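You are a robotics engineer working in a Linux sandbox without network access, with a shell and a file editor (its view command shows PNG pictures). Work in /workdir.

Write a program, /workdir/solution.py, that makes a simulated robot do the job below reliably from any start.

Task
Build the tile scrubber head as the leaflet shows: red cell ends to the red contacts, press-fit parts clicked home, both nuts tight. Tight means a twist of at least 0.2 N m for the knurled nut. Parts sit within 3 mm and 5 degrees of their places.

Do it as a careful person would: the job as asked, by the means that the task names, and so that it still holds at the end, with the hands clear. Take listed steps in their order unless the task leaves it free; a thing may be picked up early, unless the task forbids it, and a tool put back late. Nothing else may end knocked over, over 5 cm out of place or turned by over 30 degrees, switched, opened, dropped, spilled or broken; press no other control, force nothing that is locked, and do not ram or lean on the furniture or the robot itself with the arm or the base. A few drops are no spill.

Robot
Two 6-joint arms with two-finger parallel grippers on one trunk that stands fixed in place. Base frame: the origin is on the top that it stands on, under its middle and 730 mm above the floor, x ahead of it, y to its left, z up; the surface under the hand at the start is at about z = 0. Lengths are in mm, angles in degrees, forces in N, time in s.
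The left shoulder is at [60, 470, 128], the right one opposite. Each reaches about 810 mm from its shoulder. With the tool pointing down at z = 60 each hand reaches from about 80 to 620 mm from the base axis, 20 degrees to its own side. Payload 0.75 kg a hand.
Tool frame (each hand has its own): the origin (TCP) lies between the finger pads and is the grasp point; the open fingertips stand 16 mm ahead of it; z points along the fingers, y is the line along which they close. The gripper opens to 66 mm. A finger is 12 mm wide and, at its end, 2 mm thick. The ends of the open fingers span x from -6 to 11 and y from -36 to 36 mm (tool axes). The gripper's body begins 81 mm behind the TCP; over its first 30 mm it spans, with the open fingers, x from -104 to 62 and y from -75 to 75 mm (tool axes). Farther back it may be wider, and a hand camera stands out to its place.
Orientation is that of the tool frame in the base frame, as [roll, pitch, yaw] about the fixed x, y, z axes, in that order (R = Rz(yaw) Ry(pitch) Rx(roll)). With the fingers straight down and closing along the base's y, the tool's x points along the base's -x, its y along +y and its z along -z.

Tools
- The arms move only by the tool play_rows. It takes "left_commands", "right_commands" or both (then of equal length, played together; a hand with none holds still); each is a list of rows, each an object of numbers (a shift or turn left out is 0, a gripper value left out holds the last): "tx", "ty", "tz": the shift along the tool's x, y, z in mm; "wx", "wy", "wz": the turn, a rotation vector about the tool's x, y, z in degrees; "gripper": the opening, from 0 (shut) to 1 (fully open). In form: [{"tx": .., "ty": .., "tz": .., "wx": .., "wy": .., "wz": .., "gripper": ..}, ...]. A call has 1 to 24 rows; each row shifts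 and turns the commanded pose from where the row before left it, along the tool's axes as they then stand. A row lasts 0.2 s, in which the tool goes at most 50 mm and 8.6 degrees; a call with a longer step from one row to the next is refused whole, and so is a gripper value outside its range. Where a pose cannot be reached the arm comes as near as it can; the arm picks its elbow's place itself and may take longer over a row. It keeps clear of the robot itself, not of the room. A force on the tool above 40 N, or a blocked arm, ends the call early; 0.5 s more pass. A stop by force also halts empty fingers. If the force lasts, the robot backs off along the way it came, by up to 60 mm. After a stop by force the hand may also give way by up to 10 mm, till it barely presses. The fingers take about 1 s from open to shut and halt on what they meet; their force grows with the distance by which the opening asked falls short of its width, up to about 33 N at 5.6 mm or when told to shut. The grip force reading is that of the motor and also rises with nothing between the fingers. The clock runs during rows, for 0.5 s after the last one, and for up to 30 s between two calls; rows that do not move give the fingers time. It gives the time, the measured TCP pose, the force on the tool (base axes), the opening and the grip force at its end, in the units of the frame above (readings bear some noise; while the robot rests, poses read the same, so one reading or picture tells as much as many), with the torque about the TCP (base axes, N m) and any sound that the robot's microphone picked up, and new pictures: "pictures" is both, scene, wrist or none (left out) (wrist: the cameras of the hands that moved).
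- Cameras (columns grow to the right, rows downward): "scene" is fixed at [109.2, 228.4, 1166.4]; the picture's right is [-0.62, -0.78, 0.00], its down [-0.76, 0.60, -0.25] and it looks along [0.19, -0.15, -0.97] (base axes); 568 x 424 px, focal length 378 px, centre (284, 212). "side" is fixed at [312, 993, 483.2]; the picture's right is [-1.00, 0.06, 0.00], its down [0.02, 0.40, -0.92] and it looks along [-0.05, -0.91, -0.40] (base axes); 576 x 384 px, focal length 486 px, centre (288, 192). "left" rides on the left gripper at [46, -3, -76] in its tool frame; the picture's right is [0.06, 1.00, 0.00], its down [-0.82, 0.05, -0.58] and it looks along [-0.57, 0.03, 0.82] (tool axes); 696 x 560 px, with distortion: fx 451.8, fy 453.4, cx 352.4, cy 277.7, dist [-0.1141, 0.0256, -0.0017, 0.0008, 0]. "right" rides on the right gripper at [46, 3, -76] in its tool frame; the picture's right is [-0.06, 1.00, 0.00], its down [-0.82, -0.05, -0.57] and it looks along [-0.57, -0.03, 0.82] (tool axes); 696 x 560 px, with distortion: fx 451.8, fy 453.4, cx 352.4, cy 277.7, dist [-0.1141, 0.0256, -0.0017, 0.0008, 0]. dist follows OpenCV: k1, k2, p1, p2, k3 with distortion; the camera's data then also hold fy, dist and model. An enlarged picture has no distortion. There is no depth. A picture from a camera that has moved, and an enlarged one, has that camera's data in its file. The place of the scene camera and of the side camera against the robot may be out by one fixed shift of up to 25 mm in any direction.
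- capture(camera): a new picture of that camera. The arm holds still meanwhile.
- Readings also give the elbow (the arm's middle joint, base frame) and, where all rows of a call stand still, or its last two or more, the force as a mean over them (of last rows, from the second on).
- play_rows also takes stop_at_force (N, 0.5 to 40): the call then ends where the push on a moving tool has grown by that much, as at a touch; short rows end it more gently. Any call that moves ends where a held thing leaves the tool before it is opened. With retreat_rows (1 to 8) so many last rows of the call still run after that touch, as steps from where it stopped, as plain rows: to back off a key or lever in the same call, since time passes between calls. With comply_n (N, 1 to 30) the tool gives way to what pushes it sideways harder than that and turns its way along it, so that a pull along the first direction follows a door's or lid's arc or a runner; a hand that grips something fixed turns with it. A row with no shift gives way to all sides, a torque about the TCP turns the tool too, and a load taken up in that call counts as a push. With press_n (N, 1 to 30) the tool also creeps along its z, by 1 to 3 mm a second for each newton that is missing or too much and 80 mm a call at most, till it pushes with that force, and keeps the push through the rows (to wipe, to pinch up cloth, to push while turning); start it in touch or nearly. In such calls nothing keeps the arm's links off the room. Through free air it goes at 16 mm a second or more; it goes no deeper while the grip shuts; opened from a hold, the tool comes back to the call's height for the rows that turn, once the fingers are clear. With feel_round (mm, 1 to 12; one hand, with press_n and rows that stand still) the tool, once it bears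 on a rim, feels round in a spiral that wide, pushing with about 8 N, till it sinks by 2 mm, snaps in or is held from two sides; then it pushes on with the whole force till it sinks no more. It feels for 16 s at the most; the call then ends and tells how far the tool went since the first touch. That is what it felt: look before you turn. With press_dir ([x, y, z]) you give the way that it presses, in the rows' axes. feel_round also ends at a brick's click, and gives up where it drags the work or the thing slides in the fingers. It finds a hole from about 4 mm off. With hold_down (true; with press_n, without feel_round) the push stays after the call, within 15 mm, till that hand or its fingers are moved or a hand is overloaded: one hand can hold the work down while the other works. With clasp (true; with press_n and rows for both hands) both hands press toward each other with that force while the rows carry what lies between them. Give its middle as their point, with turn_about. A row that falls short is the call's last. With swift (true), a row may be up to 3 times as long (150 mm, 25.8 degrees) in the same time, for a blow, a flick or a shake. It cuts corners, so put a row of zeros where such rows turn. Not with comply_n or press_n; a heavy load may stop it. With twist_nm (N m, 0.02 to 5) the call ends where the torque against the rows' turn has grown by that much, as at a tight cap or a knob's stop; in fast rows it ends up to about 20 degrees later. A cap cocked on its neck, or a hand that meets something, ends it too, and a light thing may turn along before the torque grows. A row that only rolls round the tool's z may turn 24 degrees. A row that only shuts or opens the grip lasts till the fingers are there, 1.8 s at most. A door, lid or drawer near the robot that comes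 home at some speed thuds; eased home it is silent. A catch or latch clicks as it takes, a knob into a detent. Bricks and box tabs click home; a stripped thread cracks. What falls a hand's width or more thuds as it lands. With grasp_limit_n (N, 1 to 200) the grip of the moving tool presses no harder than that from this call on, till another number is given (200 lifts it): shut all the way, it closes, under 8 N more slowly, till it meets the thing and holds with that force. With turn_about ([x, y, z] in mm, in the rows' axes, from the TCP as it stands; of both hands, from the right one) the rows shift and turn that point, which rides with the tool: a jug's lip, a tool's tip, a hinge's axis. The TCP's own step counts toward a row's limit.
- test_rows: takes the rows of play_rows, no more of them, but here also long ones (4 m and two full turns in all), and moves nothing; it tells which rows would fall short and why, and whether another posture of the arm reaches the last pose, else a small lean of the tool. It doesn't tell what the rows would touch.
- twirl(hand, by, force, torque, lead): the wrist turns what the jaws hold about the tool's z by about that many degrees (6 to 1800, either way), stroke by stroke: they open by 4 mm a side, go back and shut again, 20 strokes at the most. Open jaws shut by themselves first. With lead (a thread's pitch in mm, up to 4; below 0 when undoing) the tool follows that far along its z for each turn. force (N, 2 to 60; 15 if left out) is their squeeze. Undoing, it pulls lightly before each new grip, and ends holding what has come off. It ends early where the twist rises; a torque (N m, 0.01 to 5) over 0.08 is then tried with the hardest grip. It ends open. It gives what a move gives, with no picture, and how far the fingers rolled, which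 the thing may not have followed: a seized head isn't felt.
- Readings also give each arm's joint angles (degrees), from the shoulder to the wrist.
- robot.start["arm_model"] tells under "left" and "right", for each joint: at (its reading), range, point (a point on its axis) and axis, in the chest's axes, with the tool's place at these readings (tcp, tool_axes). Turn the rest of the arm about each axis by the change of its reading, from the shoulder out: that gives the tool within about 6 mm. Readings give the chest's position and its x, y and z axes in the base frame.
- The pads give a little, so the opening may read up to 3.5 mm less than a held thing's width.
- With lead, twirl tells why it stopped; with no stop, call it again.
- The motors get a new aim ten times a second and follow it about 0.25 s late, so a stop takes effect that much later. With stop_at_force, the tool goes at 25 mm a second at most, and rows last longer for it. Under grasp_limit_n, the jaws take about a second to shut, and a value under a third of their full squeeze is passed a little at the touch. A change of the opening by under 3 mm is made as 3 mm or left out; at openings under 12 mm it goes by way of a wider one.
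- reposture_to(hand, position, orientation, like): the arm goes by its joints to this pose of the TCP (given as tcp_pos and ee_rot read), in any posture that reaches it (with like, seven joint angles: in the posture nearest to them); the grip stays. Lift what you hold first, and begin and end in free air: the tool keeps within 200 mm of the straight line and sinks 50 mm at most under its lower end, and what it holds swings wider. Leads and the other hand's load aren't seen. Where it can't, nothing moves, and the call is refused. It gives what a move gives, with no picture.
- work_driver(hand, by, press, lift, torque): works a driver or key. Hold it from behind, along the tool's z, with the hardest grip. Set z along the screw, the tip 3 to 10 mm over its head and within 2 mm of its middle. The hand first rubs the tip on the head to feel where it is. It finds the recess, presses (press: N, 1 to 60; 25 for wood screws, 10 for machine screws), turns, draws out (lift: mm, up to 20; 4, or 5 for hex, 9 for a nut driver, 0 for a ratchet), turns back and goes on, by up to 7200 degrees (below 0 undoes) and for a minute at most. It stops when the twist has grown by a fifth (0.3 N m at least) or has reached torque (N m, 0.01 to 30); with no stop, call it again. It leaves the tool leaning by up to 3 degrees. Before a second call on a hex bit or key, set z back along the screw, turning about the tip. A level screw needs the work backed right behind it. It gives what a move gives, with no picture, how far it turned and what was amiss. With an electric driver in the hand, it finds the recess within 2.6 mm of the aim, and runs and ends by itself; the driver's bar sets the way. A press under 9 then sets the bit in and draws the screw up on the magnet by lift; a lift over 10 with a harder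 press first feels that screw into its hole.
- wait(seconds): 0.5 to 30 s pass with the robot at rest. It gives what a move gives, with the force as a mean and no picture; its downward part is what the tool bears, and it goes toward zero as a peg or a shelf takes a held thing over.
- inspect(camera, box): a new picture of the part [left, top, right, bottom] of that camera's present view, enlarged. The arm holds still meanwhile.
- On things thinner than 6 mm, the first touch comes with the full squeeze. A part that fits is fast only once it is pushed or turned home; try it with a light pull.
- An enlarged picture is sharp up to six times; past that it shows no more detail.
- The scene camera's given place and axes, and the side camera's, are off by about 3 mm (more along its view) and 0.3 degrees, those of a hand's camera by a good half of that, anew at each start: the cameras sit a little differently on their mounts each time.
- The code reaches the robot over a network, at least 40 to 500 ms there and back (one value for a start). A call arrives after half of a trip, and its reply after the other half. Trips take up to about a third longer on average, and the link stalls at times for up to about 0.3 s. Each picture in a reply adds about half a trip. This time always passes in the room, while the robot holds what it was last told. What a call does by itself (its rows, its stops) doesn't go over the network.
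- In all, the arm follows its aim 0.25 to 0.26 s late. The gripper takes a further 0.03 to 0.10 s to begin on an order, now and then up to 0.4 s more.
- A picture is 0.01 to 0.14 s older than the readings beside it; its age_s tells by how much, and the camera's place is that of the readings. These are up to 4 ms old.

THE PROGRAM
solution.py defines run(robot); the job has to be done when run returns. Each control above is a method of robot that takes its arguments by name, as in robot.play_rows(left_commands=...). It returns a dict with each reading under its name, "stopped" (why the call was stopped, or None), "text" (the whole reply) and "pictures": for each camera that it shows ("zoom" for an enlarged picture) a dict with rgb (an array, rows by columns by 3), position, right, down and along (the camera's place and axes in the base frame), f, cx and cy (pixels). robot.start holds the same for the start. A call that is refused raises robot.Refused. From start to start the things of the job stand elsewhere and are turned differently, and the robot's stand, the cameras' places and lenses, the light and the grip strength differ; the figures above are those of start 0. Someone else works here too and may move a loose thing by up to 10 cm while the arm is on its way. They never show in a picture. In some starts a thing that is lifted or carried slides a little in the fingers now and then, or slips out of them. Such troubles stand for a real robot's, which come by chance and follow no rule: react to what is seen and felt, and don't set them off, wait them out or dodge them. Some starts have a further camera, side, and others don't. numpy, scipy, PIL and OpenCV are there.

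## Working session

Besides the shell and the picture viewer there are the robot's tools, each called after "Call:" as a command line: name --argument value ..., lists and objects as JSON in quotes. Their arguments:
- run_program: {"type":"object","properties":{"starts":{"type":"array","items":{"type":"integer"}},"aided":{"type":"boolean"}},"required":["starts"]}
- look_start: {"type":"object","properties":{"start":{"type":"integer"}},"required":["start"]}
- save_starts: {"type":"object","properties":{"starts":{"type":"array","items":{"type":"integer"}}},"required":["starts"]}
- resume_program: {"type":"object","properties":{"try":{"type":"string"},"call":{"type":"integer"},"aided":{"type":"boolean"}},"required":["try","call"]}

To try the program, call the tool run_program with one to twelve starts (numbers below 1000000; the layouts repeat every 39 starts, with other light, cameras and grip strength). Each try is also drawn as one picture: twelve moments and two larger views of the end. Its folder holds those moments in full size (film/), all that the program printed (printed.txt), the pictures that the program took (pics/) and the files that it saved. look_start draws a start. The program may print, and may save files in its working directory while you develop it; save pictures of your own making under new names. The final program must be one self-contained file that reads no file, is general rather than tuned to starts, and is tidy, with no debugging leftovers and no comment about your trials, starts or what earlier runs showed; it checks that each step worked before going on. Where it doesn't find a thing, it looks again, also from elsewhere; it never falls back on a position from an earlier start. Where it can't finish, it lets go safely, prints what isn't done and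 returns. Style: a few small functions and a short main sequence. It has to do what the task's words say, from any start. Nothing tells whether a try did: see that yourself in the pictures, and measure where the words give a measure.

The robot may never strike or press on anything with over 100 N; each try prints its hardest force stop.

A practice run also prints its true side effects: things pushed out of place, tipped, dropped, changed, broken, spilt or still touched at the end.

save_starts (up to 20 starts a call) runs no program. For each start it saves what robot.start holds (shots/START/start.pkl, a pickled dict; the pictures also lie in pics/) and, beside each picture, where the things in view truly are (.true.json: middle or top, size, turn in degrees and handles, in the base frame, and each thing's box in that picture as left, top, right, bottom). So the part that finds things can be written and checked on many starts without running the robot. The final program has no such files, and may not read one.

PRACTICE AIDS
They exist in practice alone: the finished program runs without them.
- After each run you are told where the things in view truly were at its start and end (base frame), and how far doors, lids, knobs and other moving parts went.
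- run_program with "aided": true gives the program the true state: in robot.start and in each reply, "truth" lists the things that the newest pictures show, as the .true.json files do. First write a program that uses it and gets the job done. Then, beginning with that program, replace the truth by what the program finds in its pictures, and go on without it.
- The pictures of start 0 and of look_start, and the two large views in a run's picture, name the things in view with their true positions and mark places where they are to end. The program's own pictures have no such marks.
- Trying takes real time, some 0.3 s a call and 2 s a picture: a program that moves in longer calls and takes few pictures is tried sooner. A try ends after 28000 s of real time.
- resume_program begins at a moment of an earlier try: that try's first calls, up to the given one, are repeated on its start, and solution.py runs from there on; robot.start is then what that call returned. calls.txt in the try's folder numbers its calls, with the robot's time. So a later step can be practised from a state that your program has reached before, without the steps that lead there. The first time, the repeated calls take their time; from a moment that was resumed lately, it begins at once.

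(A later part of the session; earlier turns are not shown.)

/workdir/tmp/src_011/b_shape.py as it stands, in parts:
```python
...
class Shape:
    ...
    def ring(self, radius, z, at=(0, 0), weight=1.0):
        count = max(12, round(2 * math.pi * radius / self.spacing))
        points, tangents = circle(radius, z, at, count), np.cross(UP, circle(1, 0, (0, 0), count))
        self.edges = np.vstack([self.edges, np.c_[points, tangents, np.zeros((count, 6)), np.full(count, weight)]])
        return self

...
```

```bash
cd /workdir
f(){ cut -c1-175 runs/012_start$1/trace.txt | grep -v "register True s0.[5-9]" | grep -v "  stroke" | sed -n "$2"; }; f 2 '1,75p'; f 7 '1,30p'
```

```text
  11    5.5 survey origin [388.9   7.8  17. ] missing ['brush lock']
  22   59.9 PART idler gear [ 0.  18.  42.6] cpu 13
  25   71.5   sight idler gear False T m-0.19 s0.22 tilt 38 [-172.4  287.4    0.4] moved [0. 0. 0.] arm [0. 0. 0. 0. 0. 0.]
  25   71.5 SETBACK in approach the part is not where it was seen
  26   75.1   let go 74.0 w66.0
  38   82.9 survey origin [388.9   7.8  17. ] missing ['brush lock', 'idler gear']
  38   82.9 PART idler gear [ 0.  18.  42.6] cpu 23
  40  103.5   sight idler gear True T m0.92 s0.49 tilt 60 [ 64.5 456.7   7. ] moved [ 3.6 -2.5  4.2] arm [0. 0. 0. 0. 0. 0.]
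  40  103.5  grip left w35 tooltilt 45 q [-19.  30. 100.  42.  78.  60.]
  41  105.9   sight idler gear True  m0.93 s0.51 tilt 58 [ 64.3 456.5   6.1] moved [-0.2 -0.2 -0.8] arm [0. 0. 0. 0. 0. 0.]
  44  110.8   fingers 0 -> 33.2 tip [ 64.4 451.9   1.9]
  45  112.8   hold s0.46 slid [-0.1  0.1  0.1  0.3  0.1 -0.1] at [ 65.  451.7  21.7] ax [-0.8 48.3] F [ 0.4  0.3 -9.2] w33.2
  45  112.8  place SEAT tooltilt 15 q [52. 35. 70.  2. 63. -6.]
  47  120.2   hold s0.44 slid [ 0.2 -0.1 -0.5 -0.4 -1.2  0.1] at [ 1.4 18.3 66.2] ax [-2.   1.6] F [-10.7  13.8  -1.4] w33.2
  48  122.3   hold s0.41 slid [-0.1  0.   0.2 -0.2  0.5  0. ] at [-0.9 19.3 58.2] ax [ 0.1 -0.1] F [-14.8  18.5  -2.1] w33.2
  49  124.6   hold s0.42 slid [-0.  0.  0. -0.  0.  0.] at [-1.7 17.8 57. ] ax [0.  0.2] F [-2.5  3.2  1.8] w33.2
  50  126.9   hold s0.42 slid [ 0.1 -0.  -0.1 -0.   0.   0. ] at [-0.8 16.8 57.3] ax [-0.3  0.4] F [-0.3  0.5  3. ] w33.2
  50  126.9  lined up h 1.7
  51  129.2   dip 9.7 push 2 went [ -0.2   2.4 -11.6]
  51  129.2   hold s0.44 slid [-0.1  0.   0.2  0.2 -0.2 -0. ] at [-0.7 18.9 45.8] ax [ 0.5 -0.6] F [-9.7 13.5 -0.9] w33.2
  52  130.9   hold s0.43 slid [-0.  -0.   0.  -0.1 -0.   0. ] at [-0.4 18.6 44.4] ax [ 0.2 -0.1] F [ 12.8 -16.4   8.1] w33.2
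  53  133.8   let go 40.2 w40.3
  53  133.8   SEATED s0.48 [-0.3  0.6  2.  -0.  -0.   0. ]
  53  133.8 PART idler gear [  0.  -18.   42.6] cpu 25
  64  141.3 survey origin [388.9   7.8  17. ] missing ['brush lock', 'idler gear']
  74  192.8   sight idler gear True T m0.22 s0.02 tilt 149 [-179.6  297.1   15.8] moved [-6.9  9.1  8.8] arm [0. 0. 0. 0. 0. 0.]
  75  198.5   sight idler gear True T m0.65 s0.27 tilt 148 [-172.5  290.2    3. ] moved [  7.1  -7.  -12.9] arm [0. 0. 0. 0. 0. 0.]
  77  208.7   sight idler gear True T m0.48 s0.01 tilt 166 [-175.1  287.8    5.7] moved [-2.6 -2.3  2.7] arm [0. 0. 0. 0. 0. 0.]
  79  219.8   sight idler gear True T m1.41 s0.64 tilt 38 [-171.9  289.5    3.1] moved [ 3.1  1.7 -2.6] arm [0. 0. 0. 0. 0. 0.]
  79  219.8  grip left w35 tooltilt 24 q [ 67.  -9. 148. -37.  45. -99.]
  80  223.4   sight idler gear True  m1.19 s0.57 tilt 38 [-170.9  288.9    2.6] moved [ 1.  -0.6 -0.5] arm [0. 0. 0. 0. 0. 0.]
  82  226.5   fingers 0 -> 34.1 tip [-166.7  293.3   -2.6]
  83  228.6   hold s0.50 slid [-1.5  0.1  0.6  0.7  0.7 -0.2] at [-167.4  293.8   18.3] ax [-36.1  -0.9] F [  1.    0.7 -11.7] w34.1
  83  228.6  place SEAT tooltilt 16 q [ 53.  42.  57.   7.  69. -22.]
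  84  234.0   hold s0.45 slid [ 0.4  0.  -0.5 -0.2  0.1  0.1] at [ -0.1 -16.1  62.2] ax [-0.4  0.2] F [-9.1 11.   0.7] w34.1
  85  236.3   hold s0.46 slid [ 0.  -0.  -0.1  0.1 -0.1 -0. ] at [  0.5 -17.7  55.2] ax [-0.2  0.3] F [-5.2  6.4  2.2] w34.1
  85  236.3  lined up h -0.4
  86  238.4   dip 7.6 push 2 went [ -0.9   0.7 -10.6]
  86  238.4   hold s0.45 slid [-0.1 -0.   0.2  0.2 -0.2 -0.1] at [ -0.5 -17.3  44.3] ax [ 0.4 -0.3] F [-10.5  13.8   2.8] w34.1
  87  241.6   let go 41.1 w40.9
  87  241.6   SEATED s0.45 [-0.3  0.7  1.6 -0.1  0.1 -0. ]
  87  241.6 PART knurled nut [-56.    0.   62.4] cpu 48
  89  252.1   sight knurled nut True T m1.13 s0.57 tilt 90 [-175.4   42.6   -3.7] moved [-0.3 -1.   0.1] arm [ 0.1  0.   0.1  0.  -0.   0. ]
  89  252.1  grip right w26 tooltilt 5 q [  74.   48.   54.   -2.   82. -105.]
  90  254.6   sight knurled nut True  m1.26 s0.57 tilt 90 [-175.7   42.5   -3.7] moved [-0.3 -0.1 -0. ] arm [-0.2 -0.4 -1.  -0.1  0.   0. ]
  95  263.2   fingers 0 -> 24.0 tip [-178.    42.4  -12.2]
  96  265.3   hold s0.65 slid [-0.4 -0.1 -0.1 -0.  -0.3  0.3] at [-169.4   42.2   15. ] ax [-57.3   1.6] F [-1.4 -1.3 -8.3] w24.0
  96  265.3  place STAGE tilt 90 tooltilt 2 q [ 75.  25.  97.  -3.  58. -14.]
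  97  270.7   hold s0.62 slid [ 0.   0.1 -0.2  0.   0.  -0.2] at [-215.4  -69.     8.7] ax [-0.1 57.3] F [-0.5 -0.9  4. ] w24.0
  99  275.4   let go 38.0 w38.1
 101  279.7   sight knurled nut True T m0.94 s0.58 tilt 90 [-212.4  -62.5   -3.8] moved [-0.4 -2.5 -0.2] arm [ 0.1  0.1  0.3  0.  -0.  -0. ]
 101  279.7  grip right w26 tooltilt 38 q [ 79.  51.  57. -13. 107.  -9.]
 102  282.2   sight knurled nut True  m0.77 s0.48 tilt 90 [-212.4  -63.    -3.7] moved [-0.  -0.5  0.2] arm [-0.  -0.3 -0.2 -0.1  0.  -0. ]
 106  289.1   fingers 0 -> 24.2 tip [-210.7  -63.3   -9.4]
 107  291.1   hold s0.65 slid [-0.2  0.1 -0.2 -0.5  0.4  0.6] at [-211.5  -68.8   17.2] ax [ 0.6 57.3] F [ 0.  -0.4 -7.6] w24.2
 107  291.1  place STAGE tilt 0 tooltilt 52 q [ 95.  25. 116. -72.  54. 131.]
 109  298.8   hold s0.69 slid [-0.2 -0.1  0.6 -0.1 -0.4  0.1] at [-212.1  -61.7   -7. ] ax [ 0.  -0.5] F [-0.5  0.8  3.5] w24.2
 111  303.3   let go 38.2 w38.3
 114  315.6   sight knurled nut True T m1.07 s0.63 tilt 0 [-214.9  -54.6  -10. ] moved [-2.9  5.4  0. ] arm [-0.   0.1 -0.4  0.   0.   0. ]
 115  320.1   sight knurled nut True T m1.12 s0.65 tilt 0 [-214.5  -55.2  -10. ] moved [ 0.4 -0.5 -0.1] arm [ 0.1 -0.3  1.  -0.1 -0.  -0. ]
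 115  320.1  grip left w26 tooltilt 0 q [ 76.  44.  62.  -0.  76. -16.]
 116  322.6   sight knurled nut True  m1.11 s0.61 tilt 0 [-214.1  -54.8  -10. ] moved [0.4 0.4 0.1] arm [-0.   0.1 -0.1  0.   0.   0. ]
 118  325.1   fingers 0 -> 24.2 tip [-214.3  -54.5  -13.4]
 119  327.2   hold s0.61 slid [ 0.   0.1  0.6  0.  -0.2  0. ] at [-214.6  -53.5   -1.2] ax [ 0.1 -0.3] F [ 0.5  3.1 -9.1] w24.2
 119  327.2  place SEAT tooltilt 0 q [58. 43. 50. -0. 90. 90.]
 120  332.4   hold s0.61 slid [ 0.4  0.  -0.2  0.   1.  -0. ] at [-55.7  -0.3  91.6] ax [0.2 1.8] F [-9.7 15.7 -3.1] w24.2
 121  334.2   hold s0.63 slid [ 0.3 -0.  -0.4 -0.   0.4  0. ] at [-55.4  -0.8  80.7] ax [0.1 0.7] F [-0.1 -0.1  3.5] w24.2
 121  334.2  lined up h 4.4
 122  336.4   dip 8.4 push 2 went [ -1.    0.9 -10.7]
 122  336.4   hold s0.63 slid [ 0.1  0.   0.1  0.1  0.8 -0. ] at [-56.3  -0.   69.8] ax [1.2 0.3] F [-5.7  9.3  0.5] w24.2
 123  337.8   dip 2.0 push 3 went [-0.   0.2  0. ]
 123  337.8   hold s0.64 slid [-0.   0.  -0.   0.1 -0.1 -0. ] at [-56.4  -0.   69.9] ax [1.1 0.4] F [  7.7 -12.2  14.3] w24.2
 124  340.2   let go 36 w36.1
 125  344.0   register True s0.47 [ 0.7 -0.6  0.6 -0.2  0.   0.1]
 130  357.3   roll 300 (24, 0, 1.7) {'grasp_limit_n': 12, 'twist_nm': 0.15} J6 -149.6 aim -150.2 tip [-56.9   0.6  69.7] w24.4 M [-0.15, 0.0, 0.05] F [-0.8, 3.1, 3.4] 10.1
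  13    6.0 survey origin [390.8 -45.8  17. ] missing []
  23   70.8 PART drive gear [ 0.  60.  42.6] cpu 13
  25   80.1   sight drive gear False T m0.36 s0.75 tilt 0 [ 60.8 191.   24.6] moved [0. 0. 0.] arm [0. 0. 0. 0. 0. 0.]
  25   80.1 SETBACK in approach the part is not where it was seen
  26   84.4   let go 74.0 w66.0
  39   90.9 survey origin [390.8 -45.8  17. ] missing []
  39   90.9 PART drive gear [ 0.  60.  42.6] cpu 22
  41  117.0   sight drive gear True T m0.95 s0.66 tilt 0 [ 11.2 271.7  24.7] moved [-0.7 -1.8  0.1] arm [-0.8 -0.5 -1.3 -0.1  0.2  0.1]
  41  117.0  grip left w12 tooltilt 0 q [ 34.  20. 100.   2.  60. 108.]
  42  120.2   sight drive gear True  m0.87 s0.62 tilt 0 [ 11.1 271.1  24.7] moved [-0.1 -0.6 -0. ] arm [ 0.  -0.4 -0.5 -0.1 -0.   0. ]
  44  124.2   fingers 0 -> 10.9 tip [ 11.1 272.1   7.4]
  45  126.5   hold s0.65 slid [ 0.1  0.  -0.1  0.  -0.1 -0. ] at [ 10.2 270.9  19.4] ax [ 0.2 -0.5] F [-1.4 -0.5 -9.9] w10.9
  45  126.5  place SEAT tooltilt 0 q [  53.   46.   45.    3.   88. -140.]
  47  137.4   hold s0.57 slid [-0.1  0.   0.3 -0.1  0.1 -0. ] at [ 0.7 59.3 65.4] ax [-0.7  0.9] F [-12.6  16.6  -3. ] w10.9
  47  137.4  lined up h 9.8
  48  141.0   dip 17.8 push 2 went [ -1.1   0.2 -21.1]
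  48  141.0   hold s0.58 slid [ 0.1 -0.  -0.5  0.  -0.3  0. ] at [-0.  60.1 44.5] ax [ 0.7 -0.8] F [-15.9  21.1  -3.8] w10.9
  49  144.3   let go 17.9 w17.9
  49  144.3   SEATED s0.64 [ 0.2  0.1  2.5  0.3 -0.1  0. ]
  49  144.3 PART drive gear [  0.  -60.   42.6] cpu 24
  51  151.5   sight drive gear True T m0.72 s0.56 tilt 32 [147.6 469.2  16.6] moved [-0.1 -1.4 -0.9] arm [0. 0. 0. 0. 0. 0.]
  51  151.5  grip left w12 tooltilt 3 q [  3.  31.  80.   5.  70. -84.]
  52  154.7   sight drive gear True  m0.81 s0.68 tilt 34 [148.2 469.   15.9] moved [ 0.6 -0.2 -0.6] arm [0. 0. 0. 0. 0. 0.]
  54  158.6   fingers 0 -> 10.9 tip [149.  469.7  11.8]
  55  161.0   hold s0.70 slid [ 0.4 -0.2  0.2  0.4 -0.3  0.2] at [147.9 455.8  14.3] ax [ 1.1 32.1] F [-0.9  1.2 -9. ] w10.9
  55  161.0  place SEAT tooltilt 30 q [  64.   50.   41.  -15.   64. -140.]
  57  168.9   hold s0.78 slid [ 0.3 -0.1 -0.9 -0.  -0.2 -0. ] at [  1.9 -60.8  67.7] ax [-0.5  0.9] F [-3.4  4.2  3.4] w10.9
  58  171.7   hold s0.78 slid [ 0.1  0.  -0.2 -0.1  0.  -0. ] at [ -0.  -59.7  53.7] ax [ 0.2 -0.2] F [-13.6  28.8  -4.4] w10.9
  59  174.4   hold s0.78 slid [ 0.  0. -0. -0. -0. -0.] at [ -0.  -60.4  55.9] ax [ 0.  -0.1] F [-0.9  3.9  2.1] w10.9
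  59  174.4  lined up h 0.3
```

```bash
cd /workdir; wc -l src/*.py dev/*.py | head -50
```

```text
   121 src/a_geom.py
   140 src/b_shape.py
   212 src/c_view.py
   153 src/d_parts.py
   164 src/e_find.py
   305 src/f_arm.py
   131 src/g_plan.py
   270 src/h_bench.py
   245 src/i_work.py
    37 src/z_main.py
    33 dev/base0.py
    57 dev/base1.py
    12 dev/build.py
    38 dev/colours.py
    36 dev/ev.py
    55 dev/exp1.py
    56 dev/exp2.py
    37 dev/exp3.py
    12 dev/exp4.py
    58 dev/fake.py
    37 dev/fitlib.py
    85 dev/hooks.py
    38 dev/housing.py
    16 dev/lib.py
    87 dev/parts.py
    21 dev/tsurvey.py
  2456 total
```

```bash
cd /workdir; cat src/a_geom.py src/b_shape.py src/c_view.py
```

```text
"""Builds the tile scrubber head with two soft arms, guided by model fits in the camera pictures."""
import collections
import functools
import itertools
import math

import cv2
import numpy as np
from scipy.optimize import linear_sum_assignment
from scipy.spatial import ConvexHull, cKDTree
from scipy.spatial.transform import Rotation

# ---------------------------------------------------------------- poses and arm kinematics

UP = np.array([0.0, 0.0, 1.0])
SIDE = {"left": -1, "right": 1}
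UPPER_ARM, ELBOW_OFFSET, FOREARM, WRIST_TO_TCP = 300.0, 60.0, 300.0, 200.0


def turn(vector):
    """Rotation matrix of a rotation vector in degrees."""
    return cv2.Rodrigues(np.radians(np.asarray(vector, float)))[0]


def turn_of(rotation):
    """Rotation vector, in degrees, of a rotation matrix."""
    return Rotation.from_matrix(rotation[:3, :3]).as_rotvec(degrees=True)


def rx(angle):
    return turn([angle, 0, 0])


def ry(angle):
    return turn([0, angle, 0])


def rz(angle):
    return turn([0, 0, angle])


def frame(position=(0, 0, 0), rotation=np.eye(3)):
    pose = np.eye(4)
    pose[:3, :3], pose[:3, 3] = rotation, position
    return pose


def inv(pose):
    return frame(-pose[:3, :3].T @ pose[:3, 3], pose[:3, :3].T)


def apply(pose, points):
    return np.asarray(points, float) @ pose[:3, :3].T + pose[:3, 3]


def shifted(pose, shift):
    return frame(pose[:3, 3] + shift, pose[:3, :3])


def nudged(pose, step):
    """The pose after a shift and a turn about its own origin, both along the outer axes."""
    return frame(pose[:3, 3] + step[:3], turn(step[3:]) @ pose[:3, :3])


def gap(pose, goal):
    """The step that `nudged` needs to bring pose to goal."""
    return np.r_[goal[:3, 3] - pose[:3, 3], turn_of(goal[:3, :3] @ pose[:3, :3].T)]


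def norm(vector):
    return np.linalg.norm(vector, axis=-1)


def unit(vector):
    return vector / np.maximum(norm(vector), 1e-9)[..., None]


def tilt_of(pose):
    return math.degrees(math.acos(np.clip(pose[2, 2], -1, 1)))


def shoulder(hand):
    return np.array([60.0, -470.0 * SIDE[hand], 128.0])


def forward(hand, joints):
    """Tool pose, and a point and the direction of each joint's axis."""
    side, rotation, point = SIDE[hand], np.eye(3), shoulder(hand)
    spin, bend = np.array([0.0, 0.0, side]), np.array([0.0, 1.0, 0.0])
    links = [(spin, (0, 0, 0)), (bend, (ELBOW_OFFSET, 0, UPPER_ARM)), (bend, (0, 0, FOREARM)),
             (spin, (0, 0, 0)), (bend, (0, 0, 0)), (spin, (0, 0, WRIST_TO_TCP))]
    points, axes = [], []
    for angle, (axis, link) in zip(joints, links):
        points.append(point)
        axes.append(rotation @ axis)
        rotation = rotation @ turn(axis * angle)
        point = point + rotation @ link
    return frame(point, rotation), np.array(points), np.array(axes)


def jacobian(hand, joints, point):
    """Shift (mm) and turn (degrees) of a point that rides with the tool, for one degree of each joint."""
    _, points, axes = forward(hand, joints)
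    return np.vstack([np.radians(np.cross(axes, point - points)).T, axes.T])


def inverse(hand, poses):
    """Joint angles for tool poses, with the elbow up and the wrist bent down; out of reach, the arm is nearly stretched."""
    side = SIDE[hand]
    x, y, z = np.moveaxis(poses[..., :3, 3] - WRIST_TO_TCP * poses[..., :3, 2] - shoulder(hand), -1, 0)
    upper, crank = math.hypot(UPPER_ARM, ELBOW_OFFSET), math.atan2(ELBOW_OFFSET, UPPER_ARM)
    cosine = (x * x + y * y + z * z - upper ** 2 - FOREARM ** 2) / (2 * upper * FOREARM)
    bend, heading = np.arccos(np.clip(cosine, -0.99, 0.99)), np.arctan2(y, x)
    lean = np.arctan2(np.hypot(x, y), z) - np.arctan2(FOREARM * np.sin(bend), upper + FOREARM * np.cos(bend)) - crank
    pitch = lean + bend + crank
    across = np.stack([-np.sin(heading), np.cos(heading), 0 * heading], -1)
    along = np.stack([np.cos(heading) * np.sin(pitch), np.sin(heading) * np.sin(pitch), np.cos(pitch)], -1)
    wrist = np.stack([np.cross(across, along), across, along], -2) @ poses[..., :3, :3]
    return np.degrees(np.stack([
        side * heading, lean, bend + crank, side * np.arctan2(wrist[..., 1, 2], wrist[..., 0, 2]),
        np.arccos(np.clip(wrist[..., 2, 2], -1, 1)), side * np.arctan2(wrist[..., 2, 1], -wrist[..., 2, 0])], -1))
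# ---------------------------------------------------------------- shapes

class Shape:
    """Edges to look for in pictures, and the convex solids that hide them."""

    def __init__(self, spacing=1.5):
        self.spacing = spacing
        self.edges = np.zeros((0, 13))  # point, tangent, two face normals, weight
        self.cones, self.solids = [], []

    def line(self, start, end, normals=(0,) * 6, weight=1.0):
        start, end = np.asarray(start, float), np.asarray(end, float)
        count = max(1, round(norm(end - start) / self.spacing))
        points = start + (np.arange(count)[:, None] + 0.5) / count * (end - start)
        rest = np.tile(np.r_[unit(end - start), normals, weight], (count, 1))
        self.edges = np.vstack([self.edges, np.c_[points, rest]])
        return self

    def outline(self, corners, z, weight=1.0):
        for start, end in zip(corners, np.roll(corners, -1, axis=0)):
            self.line([*start, z], [*end, z], weight=weight)
        return self

    def ring(self, radius, z, at=(0, 0), weight=1.0):
        count = max(12, round(2 * math.pi * radius / self.spacing))
        points, tangents = circle(radius, z, at, count), np.cross(UP, circle(1, 0, (0, 0), count))
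        self.edges = np.vstack([self.edges, np.c_[points, tangents, np.zeros((count, 6)), np.full(count, weight)]])
        return self

    def solid(self, corners):
        self.solids.append(np.asarray(corners, float))
        return self

    def turned(self, profile, at=(0, 0)):
        """A round body; profile lists (radius, z, weight of the ring there) from the bottom up."""
        for radius, z, weight in profile:
            if weight:
                self.ring(radius, z, at, weight)
        for (r0, z0, _), (r1, z1, _) in zip(profile, profile[1:]):
            if z1 > z0:
                self.solid(np.vstack([circle(r0, z0, at, 16), circle(r1, z1, at, 16)]))
            if z1 > z0 + 1.8:
                self.cones.append((*at, r0, z0, r1, z1))
        return self

    def block(self, size, z0, z1, at=(0, 0), foot=1.0):
        corners = rectangle(size, at)
        self.outline(corners, z1)
        if foot:
            self.outline(corners, z0, foot)
        for corner in corners:
            self.line([*corner, z0], [*corner, z1])
        return self.solid([[*corner, z] for corner in corners for z in (z0, z1)])

    def hoop(self, inner, outer, z0, z1):
        """The solids of a round wall."""
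        for angle in range(0, 360, 30):
            self.solid([rz(angle + more) @ [r, 0, z] for more in (0, 30) for r in (inner * 1.035, outer) for z in (z0, z1)])
        return self

    def gear(self, teeth, root, tip, z0, z1, land=0.15, base=0.36):
        """A toothed disc; land and base are a tooth's half widths at tip and root, in pitches."""
        angles = (np.arange(teeth)[:, None] + [-base, -land, land, base]).ravel() * 2 * math.pi / teeth
        corners = np.c_[np.cos(angles), np.sin(angles)] * np.tile([root, tip, tip, root], teeth)[:, None]
        for start, end in zip(corners, np.roll(corners, -1, axis=0)):
            outward = unit(np.cross([*(end - start), 0], UP))
            for z, cap in ((z0, -UP), (z1, UP)):
                self.line([*start, z], [*end, z], np.r_[outward, cap], 0.5)
        for corner in corners[1::4] + corners[2::4]:
            self.line([*corner / 2, z0 + 1], [*corner / 2, z1 - 1], np.r_[unit(corner), 0, unit(corner), 0], 0.1)
        middle = 0.7 * root + 0.3 * tip
        return self.solid(np.vstack([circle(middle, z0, (0, 0), 16), circle(middle, z1, (0, 0), 16)]))

    def planes(self):
        """The faces of all solids, and the index at which each solid's faces start."""
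        faces = [np.unique(ConvexHull(solid).equations.round(4), axis=0) for solid in self.solids]
        return np.vstack(faces).astype(np.float32), np.cumsum([0] + [len(f) for f in faces[:-1]])

    def depth_of(self, points):
        """How deep each point lies in the solids; negative outside."""
        planes, starts = self.planes
        return -np.maximum.reduceat(points @ planes[:, :3].T + planes[:, 3], starts, axis=-1).min(axis=-1)

    def hides(self, eye, points, margin=-0.3):
        """Which points lie behind the solids, grown by margin, as seen from eye."""
        planes, starts = self.planes
        at_eye = planes[:, :3] @ eye.astype(np.float32) + planes[:, 3] - margin
        slope = (points - eye).astype(np.float32) @ planes[:, :3].T
        slope[slope == 0] = 1e-6
        crossing = -at_eye / slope
        enter = np.maximum.reduceat(np.where(slope < 0, crossing, 0), starts, axis=1)
        leave = np.minimum.reduceat(np.where(slope > 0, crossing, 1), starts, axis=1)
        return (enter < np.minimum(leave, 1)).any(axis=1)

    def candidates(self, eye):
        """Points, tangents and weights of all edges and of the round bodies' outlines from eye."""
        found = [self.edges[:, [0, 1, 2, 3, 4, 5, 12]]]
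        for x, y, r0, z0, r1, z1 in self.cones:
            off = eye[:2] - (x, y)
            radius_at_eye = r0 + (r1 - r0) * (eye[2] - z0) / (z1 - z0)
            spread = math.acos(np.clip(radius_at_eye / max(norm(off), 1e-6), -1, 1))
            count = max(1, round((z1 - z0) / self.spacing))
            for angle in math.atan2(off[1], off[0]) + np.array([spread, -spread]):
                start, end = (np.array([x + r * math.cos(angle), y + r * math.sin(angle), z]) for r, z in ((r0, z0), (r1, z1)))
                points = start + (np.arange(count)[:, None] + 0.5) / count * (end - start)
                found.append(np.c_[points, np.tile(np.r_[unit(end - start), 0.3 < spread < 2.8], (count, 1))])
        found = np.vstack(found)
        sight = eye - self.edges[:, :3]
        facing = np.maximum((sight * self.edges[:, 6:9]).sum(1), (sight * self.edges[:, 9:12]).sum(1))
        found[:len(facing), 6] *= facing >= 0
        return found


class Group:
    """Several placed shapes that are fitted as one."""

    def __init__(self, pieces):
        self.pieces, self.spacing = pieces, 2.5
        self.solids = [apply(pose, solid) for shape, pose in pieces for solid in shape.solids]

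    def hides(self, eye, points, margin=-0.3):
        hidden = np.zeros(len(points), bool)
        for shape, pose in self.pieces:
            back = inv(pose)
            hidden[~hidden] = shape.hides(apply(back, eye), apply(back, points[~hidden]), margin)
        return hidden

    def candidates(self, eye):
        found = [(shape.candidates(apply(inv(pose), eye)), pose) for shape, pose in self.pieces]
        return np.vstack([np.c_[apply(pose, e[:, :3]), e[:, 3:6] @ pose[:3, :3].T, e[:, 6]] for e, pose in found])


def circle(radius, z, at, count):
    angles = np.arange(count) * 2 * math.pi / count
    return np.c_[at[0] + radius * np.cos(angles), at[1] + radius * np.sin(angles), np.full(count, float(z))]


def rectangle(size, at=(0, 0)):
    return np.array([[-1, -1], [1, -1], [1, 1], [-1, 1]]) * np.asarray(size) / 2 + at
# ---------------------------------------------------------------- pictures and model fits

TONES = np.array([[0.33, 0.33, 0.33], [1.3, -1.3, 0.0], [0.55, 0.55, -1.1]], np.float32)
PALETTE = {  # lightness, redness and yellowness, against the board's
    "board": [(0, 0, 0), (-0.6, 0.02, 0.05), (-0.3, 0.2, 0.05)],
    "table": [(0.1, -0.1, -0.21), (-0.25, -0.09, -0.18), (-0.7, -0.07, -0.14)],
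    "grey": [(0.1, -0.24, -0.42), (-0.1, -0.24, -0.42)],
    "dark": [(-0.35, -0.22, -0.39), (-0.7, -0.22, -0.39), (-1.2, -0.17, -0.3)],
    "white": [(0.15, -0.18, -0.3), (0.45, -0.19, -0.31), (0.5, -0.23, -0.4)],
    "yellow": [(0, 0.05, 0.55), (-0.1, 0.03, 1.0), (-0.7, 0.08, 0.55), (0.4, -0.05, 0.45)],
    "orange": [(-0.2, 0.54, 0.74), (-0.5, 0.62, 1.1), (0.1, 0.38, 0.4)],
    "red": [(-0.42, 1.09, 0.24), (0, 0.6, -0.05)],
    "green": [(-0.45, -1.1, -0.24), (-0.1, -0.8, -0.25)],
    "blue": [(-0.1, -0.65, -1.05), (0.3, -0.4, -0.75)],
    "teal": [(-0.2, -1.03, -0.76), (-0.8, -0.85, -0.6)],
}
TONE_STEP, TONE_CELLS = np.array([0.08, 0.025, 0.025], np.float32), np.array([41, 121, 121])


@functools.cache
def colour_table():
    """The index of the nearest palette colour for each cell of tones."""
    names = np.array([index for index, tones in enumerate(PALETTE.values()) for _ in tones], np.uint8)
    cells = (np.moveaxis(np.indices(TONE_CELLS), 0, -1) - TONE_CELLS // 2) * TONE_STEP
    weights = [0.3, 1, 1]
    return names[cKDTree(np.vstack(list(PALETTE.values())) * weights).query(cells * weights)[1]]


class View:
    """One picture with its camera's pose, the board's tone in that camera, and what stands in the way."""

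    def __init__(self, picture, pose=None, screens=(), board=None):
        self.rgb, self.screens, self.board = picture["rgb"], list(screens), board
        self.pose = camera_pose(picture) if pose is None else pose
        self.focal = np.array([picture["f"], picture.get("fy", picture["f"])])
        self.centre = np.array([picture["cx"], picture["cy"]]) - 0.5
        self.distortion = np.array(picture.get("dist", np.zeros(5)), float)
        self.size = np.array(self.rgb.shape[1::-1])
        self.tones = np.log(cv2.GaussianBlur(self.rgb.astype(np.float32), (0, 0), 0.9) + 14) @ TONES.T
        self.slopes = [cv2.Sobel(self.tones, cv2.CV_32F, x, 1 - x, scale=1 / 8) for x in (1, 0)]
        self.grain = float(np.median(norm(self.slopes[0][::4, ::4])))
        self._blurred = {}

    def move(self, correction):
        """Moves the camera, and the screens that ride with it."""
        self.pose = correction @ self.pose
        self.screens = [(shape, correction @ pose, margin) for shape, pose, margin in self.screens]

    def blurred(self, stride):
        """The slopes, spread so far that a search with this stride misses no edge."""
        if stride not in self._blurred:
            sigma = 0.5 * stride
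            self._blurred[stride] = [cv2.GaussianBlur(s, (0, 0), sigma) * math.sqrt(1 + sigma) for s in self.slopes]
        return self._blurred[stride]

    def tone_at(self, points):
        """The commonest warm tone at these points."""
        x, y = self.pixels(points[self.shows(points)]).astype(int).T
        tones = self.tones[y, x]
        kin = (norm((tones[:, None] - tones)[..., 1:]) < 0.05) & (tones[:, 2] > 0.15)
        return np.median(tones[kin[kin.sum(axis=1).argmax()]], axis=0)

    def colours(self):
        """Each pixel's index in the palette."""
        cells = np.clip((self.tones - self.board) / TONE_STEP + TONE_CELLS / 2, 0, TONE_CELLS - 1).astype(np.int16)
        return colour_table()[cells[..., 0], cells[..., 1], cells[..., 2]]

    def sharp(self):
        """Which pixels lie on a clear edge."""
        return np.hypot(*(norm(slope) for slope in self.slopes)) > 0.02 + 3 * self.grain

    def likeness(self, colours):
        """1 where the picture has one of these colours, -1 where not, 0 where the view is blocked or a shiny part may mirror."""
        like = np.array([1 if name in colours else 0 if name == "table" and "shiny" in colours else -1 for name in PALETTE], np.int8)
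        like = like[self.colours]
        for shape, pose, _ in self.screens:
            self.paint(like, shape, pose, 0)
        return like

    def paint(self, canvas, shape, pose, value):
        for solid in shape.solids:
            fill(canvas, self.pixels(apply(pose, solid)), value)

    def pixels(self, points):
        local = apply(inv(self.pose), points)
        flat = local[..., :2] / np.maximum(local[..., 2:], 5.0)
        x, y = flat[..., 0], flat[..., 1]
        k1, k2, p1, p2, _ = self.distortion
        square = np.minimum(x * x + y * y, 2.0)
        skew = np.stack([2 * p1 * x * y + p2 * (square + 2 * x * x), p1 * (square + 2 * y * y) + 2 * p2 * x * y], -1)
        return (flat * (1 + k1 * square + k2 * square ** 2)[..., None] + skew) * self.focal + self.centre

    def on_plane(self, pixels, z):
        """Where the rays through these pixels meet the level plane at height z."""
        flat = cv2.undistortPoints(((np.reshape(pixels, (-1, 1, 2)) - self.centre) / self.focal), np.eye(3), self.distortion)
        rays = np.c_[flat[:, 0], np.ones(len(flat))] @ self.pose[:3, :3].T
        return self.pose[:3, 3] + rays * ((z - self.pose[2, 3]) / np.minimum(rays[:, 2], -0.05))[:, None]

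    def scale_at(self, point):
        """Pixels for one millimetre at this point."""
        return self.focal[0] / max((point - self.pose[:3, 3]) @ self.pose[:3, 2], 20.0)

    def shows(self, points, border=4):
        pixels = self.pixels(points)
        inside = ((pixels > border) & (pixels < self.size - 1 - border)).all(axis=1)
        for shape, pose, margin in self.screens:
            back = inv(pose)
            inside[inside] = ~shape.hides(apply(back, self.pose[:3, 3]), apply(back, points[inside]), margin)
        return inside

    def visible_edges(self, shape, pose):
        """Indices, and point, tangent and weight, of the shape's edge samples that the camera sees."""
        eye = apply(inv(pose), self.pose[:3, 3])
        edges = shape.candidates(eye)
        endwise = np.abs((unit(eye - edges[:, :3]) * edges[:, 3:6]).sum(1)) > 0.94
        index = np.flatnonzero((edges[:, 6] > 0) & ~endwise)
        index = index[self.shows(apply(pose, edges[index, :3]))]
        index = index[~shape.hides(eye, edges[index, :3])]
        return index, edges[index]

    def trace(self, edges, pose):
        """World points, pixels and picture normals of edge samples."""
        points = apply(pose, edges[:, :3])
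        pixels = self.pixels(points)
        along = unit(self.pixels(points + 0.2 * edges[:, 3:6] @ pose[:3, :3].T) - pixels)
        return points, pixels, along[:, ::-1] * [1, -1]

    def strength(self, pixels, normals, slopes=None):
        """From 0 to 1, how clear an edge with these normals lies at these pixels (samples x offsets)."""
        grid = pixels.astype(np.float32)
        gx, gy = (cv2.remap(s, grid, None, cv2.INTER_LINEAR) for s in slopes or self.slopes)
        nx, ny = normals[:, 0, None, None].astype(np.float32), normals[:, 1, None, None].astype(np.float32)
        across, along = norm(gx * nx + gy * ny), norm(gx * ny - gy * nx)
        clear = np.maximum(across - 0.9 * along - 0.5 * self.grain, 0)
        return clear / (clear + 0.02 + self.grain)

    def match(self, pixels, normals, reach):
        """Offset along each normal to the best edge within reach, and that edge's strength."""
        offsets = np.arange(-math.ceil(reach) - 1, math.ceil(reach) + 1.1, 0.5 if reach < 6 else 1.0)
        profile = self.strength(pixels[:, None] + offsets[:, None] * normals[:, None], normals)
        before, middle, after = profile[:, :-2], profile[:, 1:-1], profile[:, 2:]
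        peaks = middle * ((middle >= before) & (middle > after))
        best = np.argmax(peaks * np.exp(-0.5 * (offsets[1:-1] / (0.6 * reach)) ** 2), axis=1)
        before, middle, after, peak = (a[np.arange(len(best)), best] for a in (before, middle, after, peaks))
        vertex = np.clip(0.5 * (before - after) / np.minimum(before - 2 * middle + after, -1e-6), -0.5, 0.5)
        return offsets[1:-1][best] + vertex * (offsets[1] - offsets[0]), peak

    def pull(self, points, normals, pivot):
        """How far each edge sample moves along its normal for each unit of a `nudged` step about pivot."""
        pixels = self.pixels(points)
        shift = np.stack([((self.pixels(points + 0.1 * axis) - pixels) * normals).sum(1) * 10 for axis in np.eye(3)], 1)
        return np.c_[shift, np.radians(np.cross(points - pivot, shift))]


def fill(canvas, pixels, value):
    cv2.fillConvexPoly(canvas, cv2.convexHull((pixels * 8).astype(np.int32)), value, shift=3)


def camera_pose(picture):
    axes = np.column_stack([picture["right"], picture["down"], picture["along"]])
    return frame(picture["position"], Rotation.from_matrix(axes).as_matrix())


class Fit:
    """A shape's pose in a picture, the share and the length (mm) of its edges that agree, and their information matrix."""

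    def __init__(self, pose, score=0.0, evidence=-1e3, information=np.zeros((6, 6))):
        self.pose, self.score, self.evidence, self.information = pose, score, evidence, information


def refine(view, shape, pose, prior, stiffness, reaches=(8, 5, 3, 2, 2)):
    """Pulls a pose onto the picture's edges; stiffness is the information matrix of the prior pose."""
    for reach in reaches:
        _, edges = view.visible_edges(shape, pose)
        if len(edges) < 12:
            return Fit(pose)
        points, pixels, normals = view.trace(edges, pose)
        offsets, strength = view.match(pixels, normals, reach)
        pull, step, off = view.pull(points, normals, pose[:3, 3]), np.zeros(6), gap(prior, pose)
        for width in (0.6 * reach, 0.4 * reach, 0.3 * reach):
            weight = edges[:, 6] * strength / (1 + ((offsets - pull @ step) / width) ** 2) ** 2
            information = (pull.T * weight) @ pull / max(1.0, 0.15 * reach ** 2)
            drive = (pull.T * weight) @ offsets / max(1.0, 0.15 * reach ** 2)
            step = np.linalg.solve(information + stiffness, drive - stiffness @ off)
        pose = nudged(pose, step)
    agreement = strength * np.exp(-0.5 * ((offsets - pull @ step) / 1.2) ** 2)
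    cell = max(2.0, shape.spacing * view.scale_at(pose[:3, 3]))
    _, index, crowd = np.unique((pixels // cell) @ [1, 4096], return_inverse=True, return_counts=True)
    evidence = ((agreement - 0.25) / crowd[index]).sum() * cell / view.scale_at(pose[:3, 3])
    return Fit(pose, float(np.average(agreement, weights=edges[:, 6])), evidence, information)


def firmness(shift, angle):
    """Information matrix for these standard deviations, in mm and degrees."""
    return np.diag(1 / np.r_[np.broadcast_to(shift, 3), np.broadcast_to(angle, 3)].astype(float) ** 2)


def best_shifts(view, shape, pose, reach, stride, count=1):
    """Scores and pixel shifts of the best places for the shape's edges within reach pixels."""
    _, edges = view.visible_edges(shape, pose)
    if len(edges) < 12:
        return []
    edges = edges[::max(1, len(edges) // 150)]
    _, pixels, normals = view.trace(edges, pose)
    steps = np.arange(-(reach // stride), reach // stride + 1) * stride
    shifts = np.stack(np.meshgrid(steps, steps), -1).reshape(-1, 2)
    scores = edges[:, 6] @ view.strength(pixels[:, None] + shifts, normals, view.blurred(stride)) / edges[:, 6].sum()
    table = scores.reshape(len(steps), -1).astype(np.float32)
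    peaks = np.flatnonzero(table == cv2.dilate(table, np.ones((3, 3))))
    return [(scores[i], shifts[i]) for i in peaks[np.argsort(-scores[peaks])][:count]]
```

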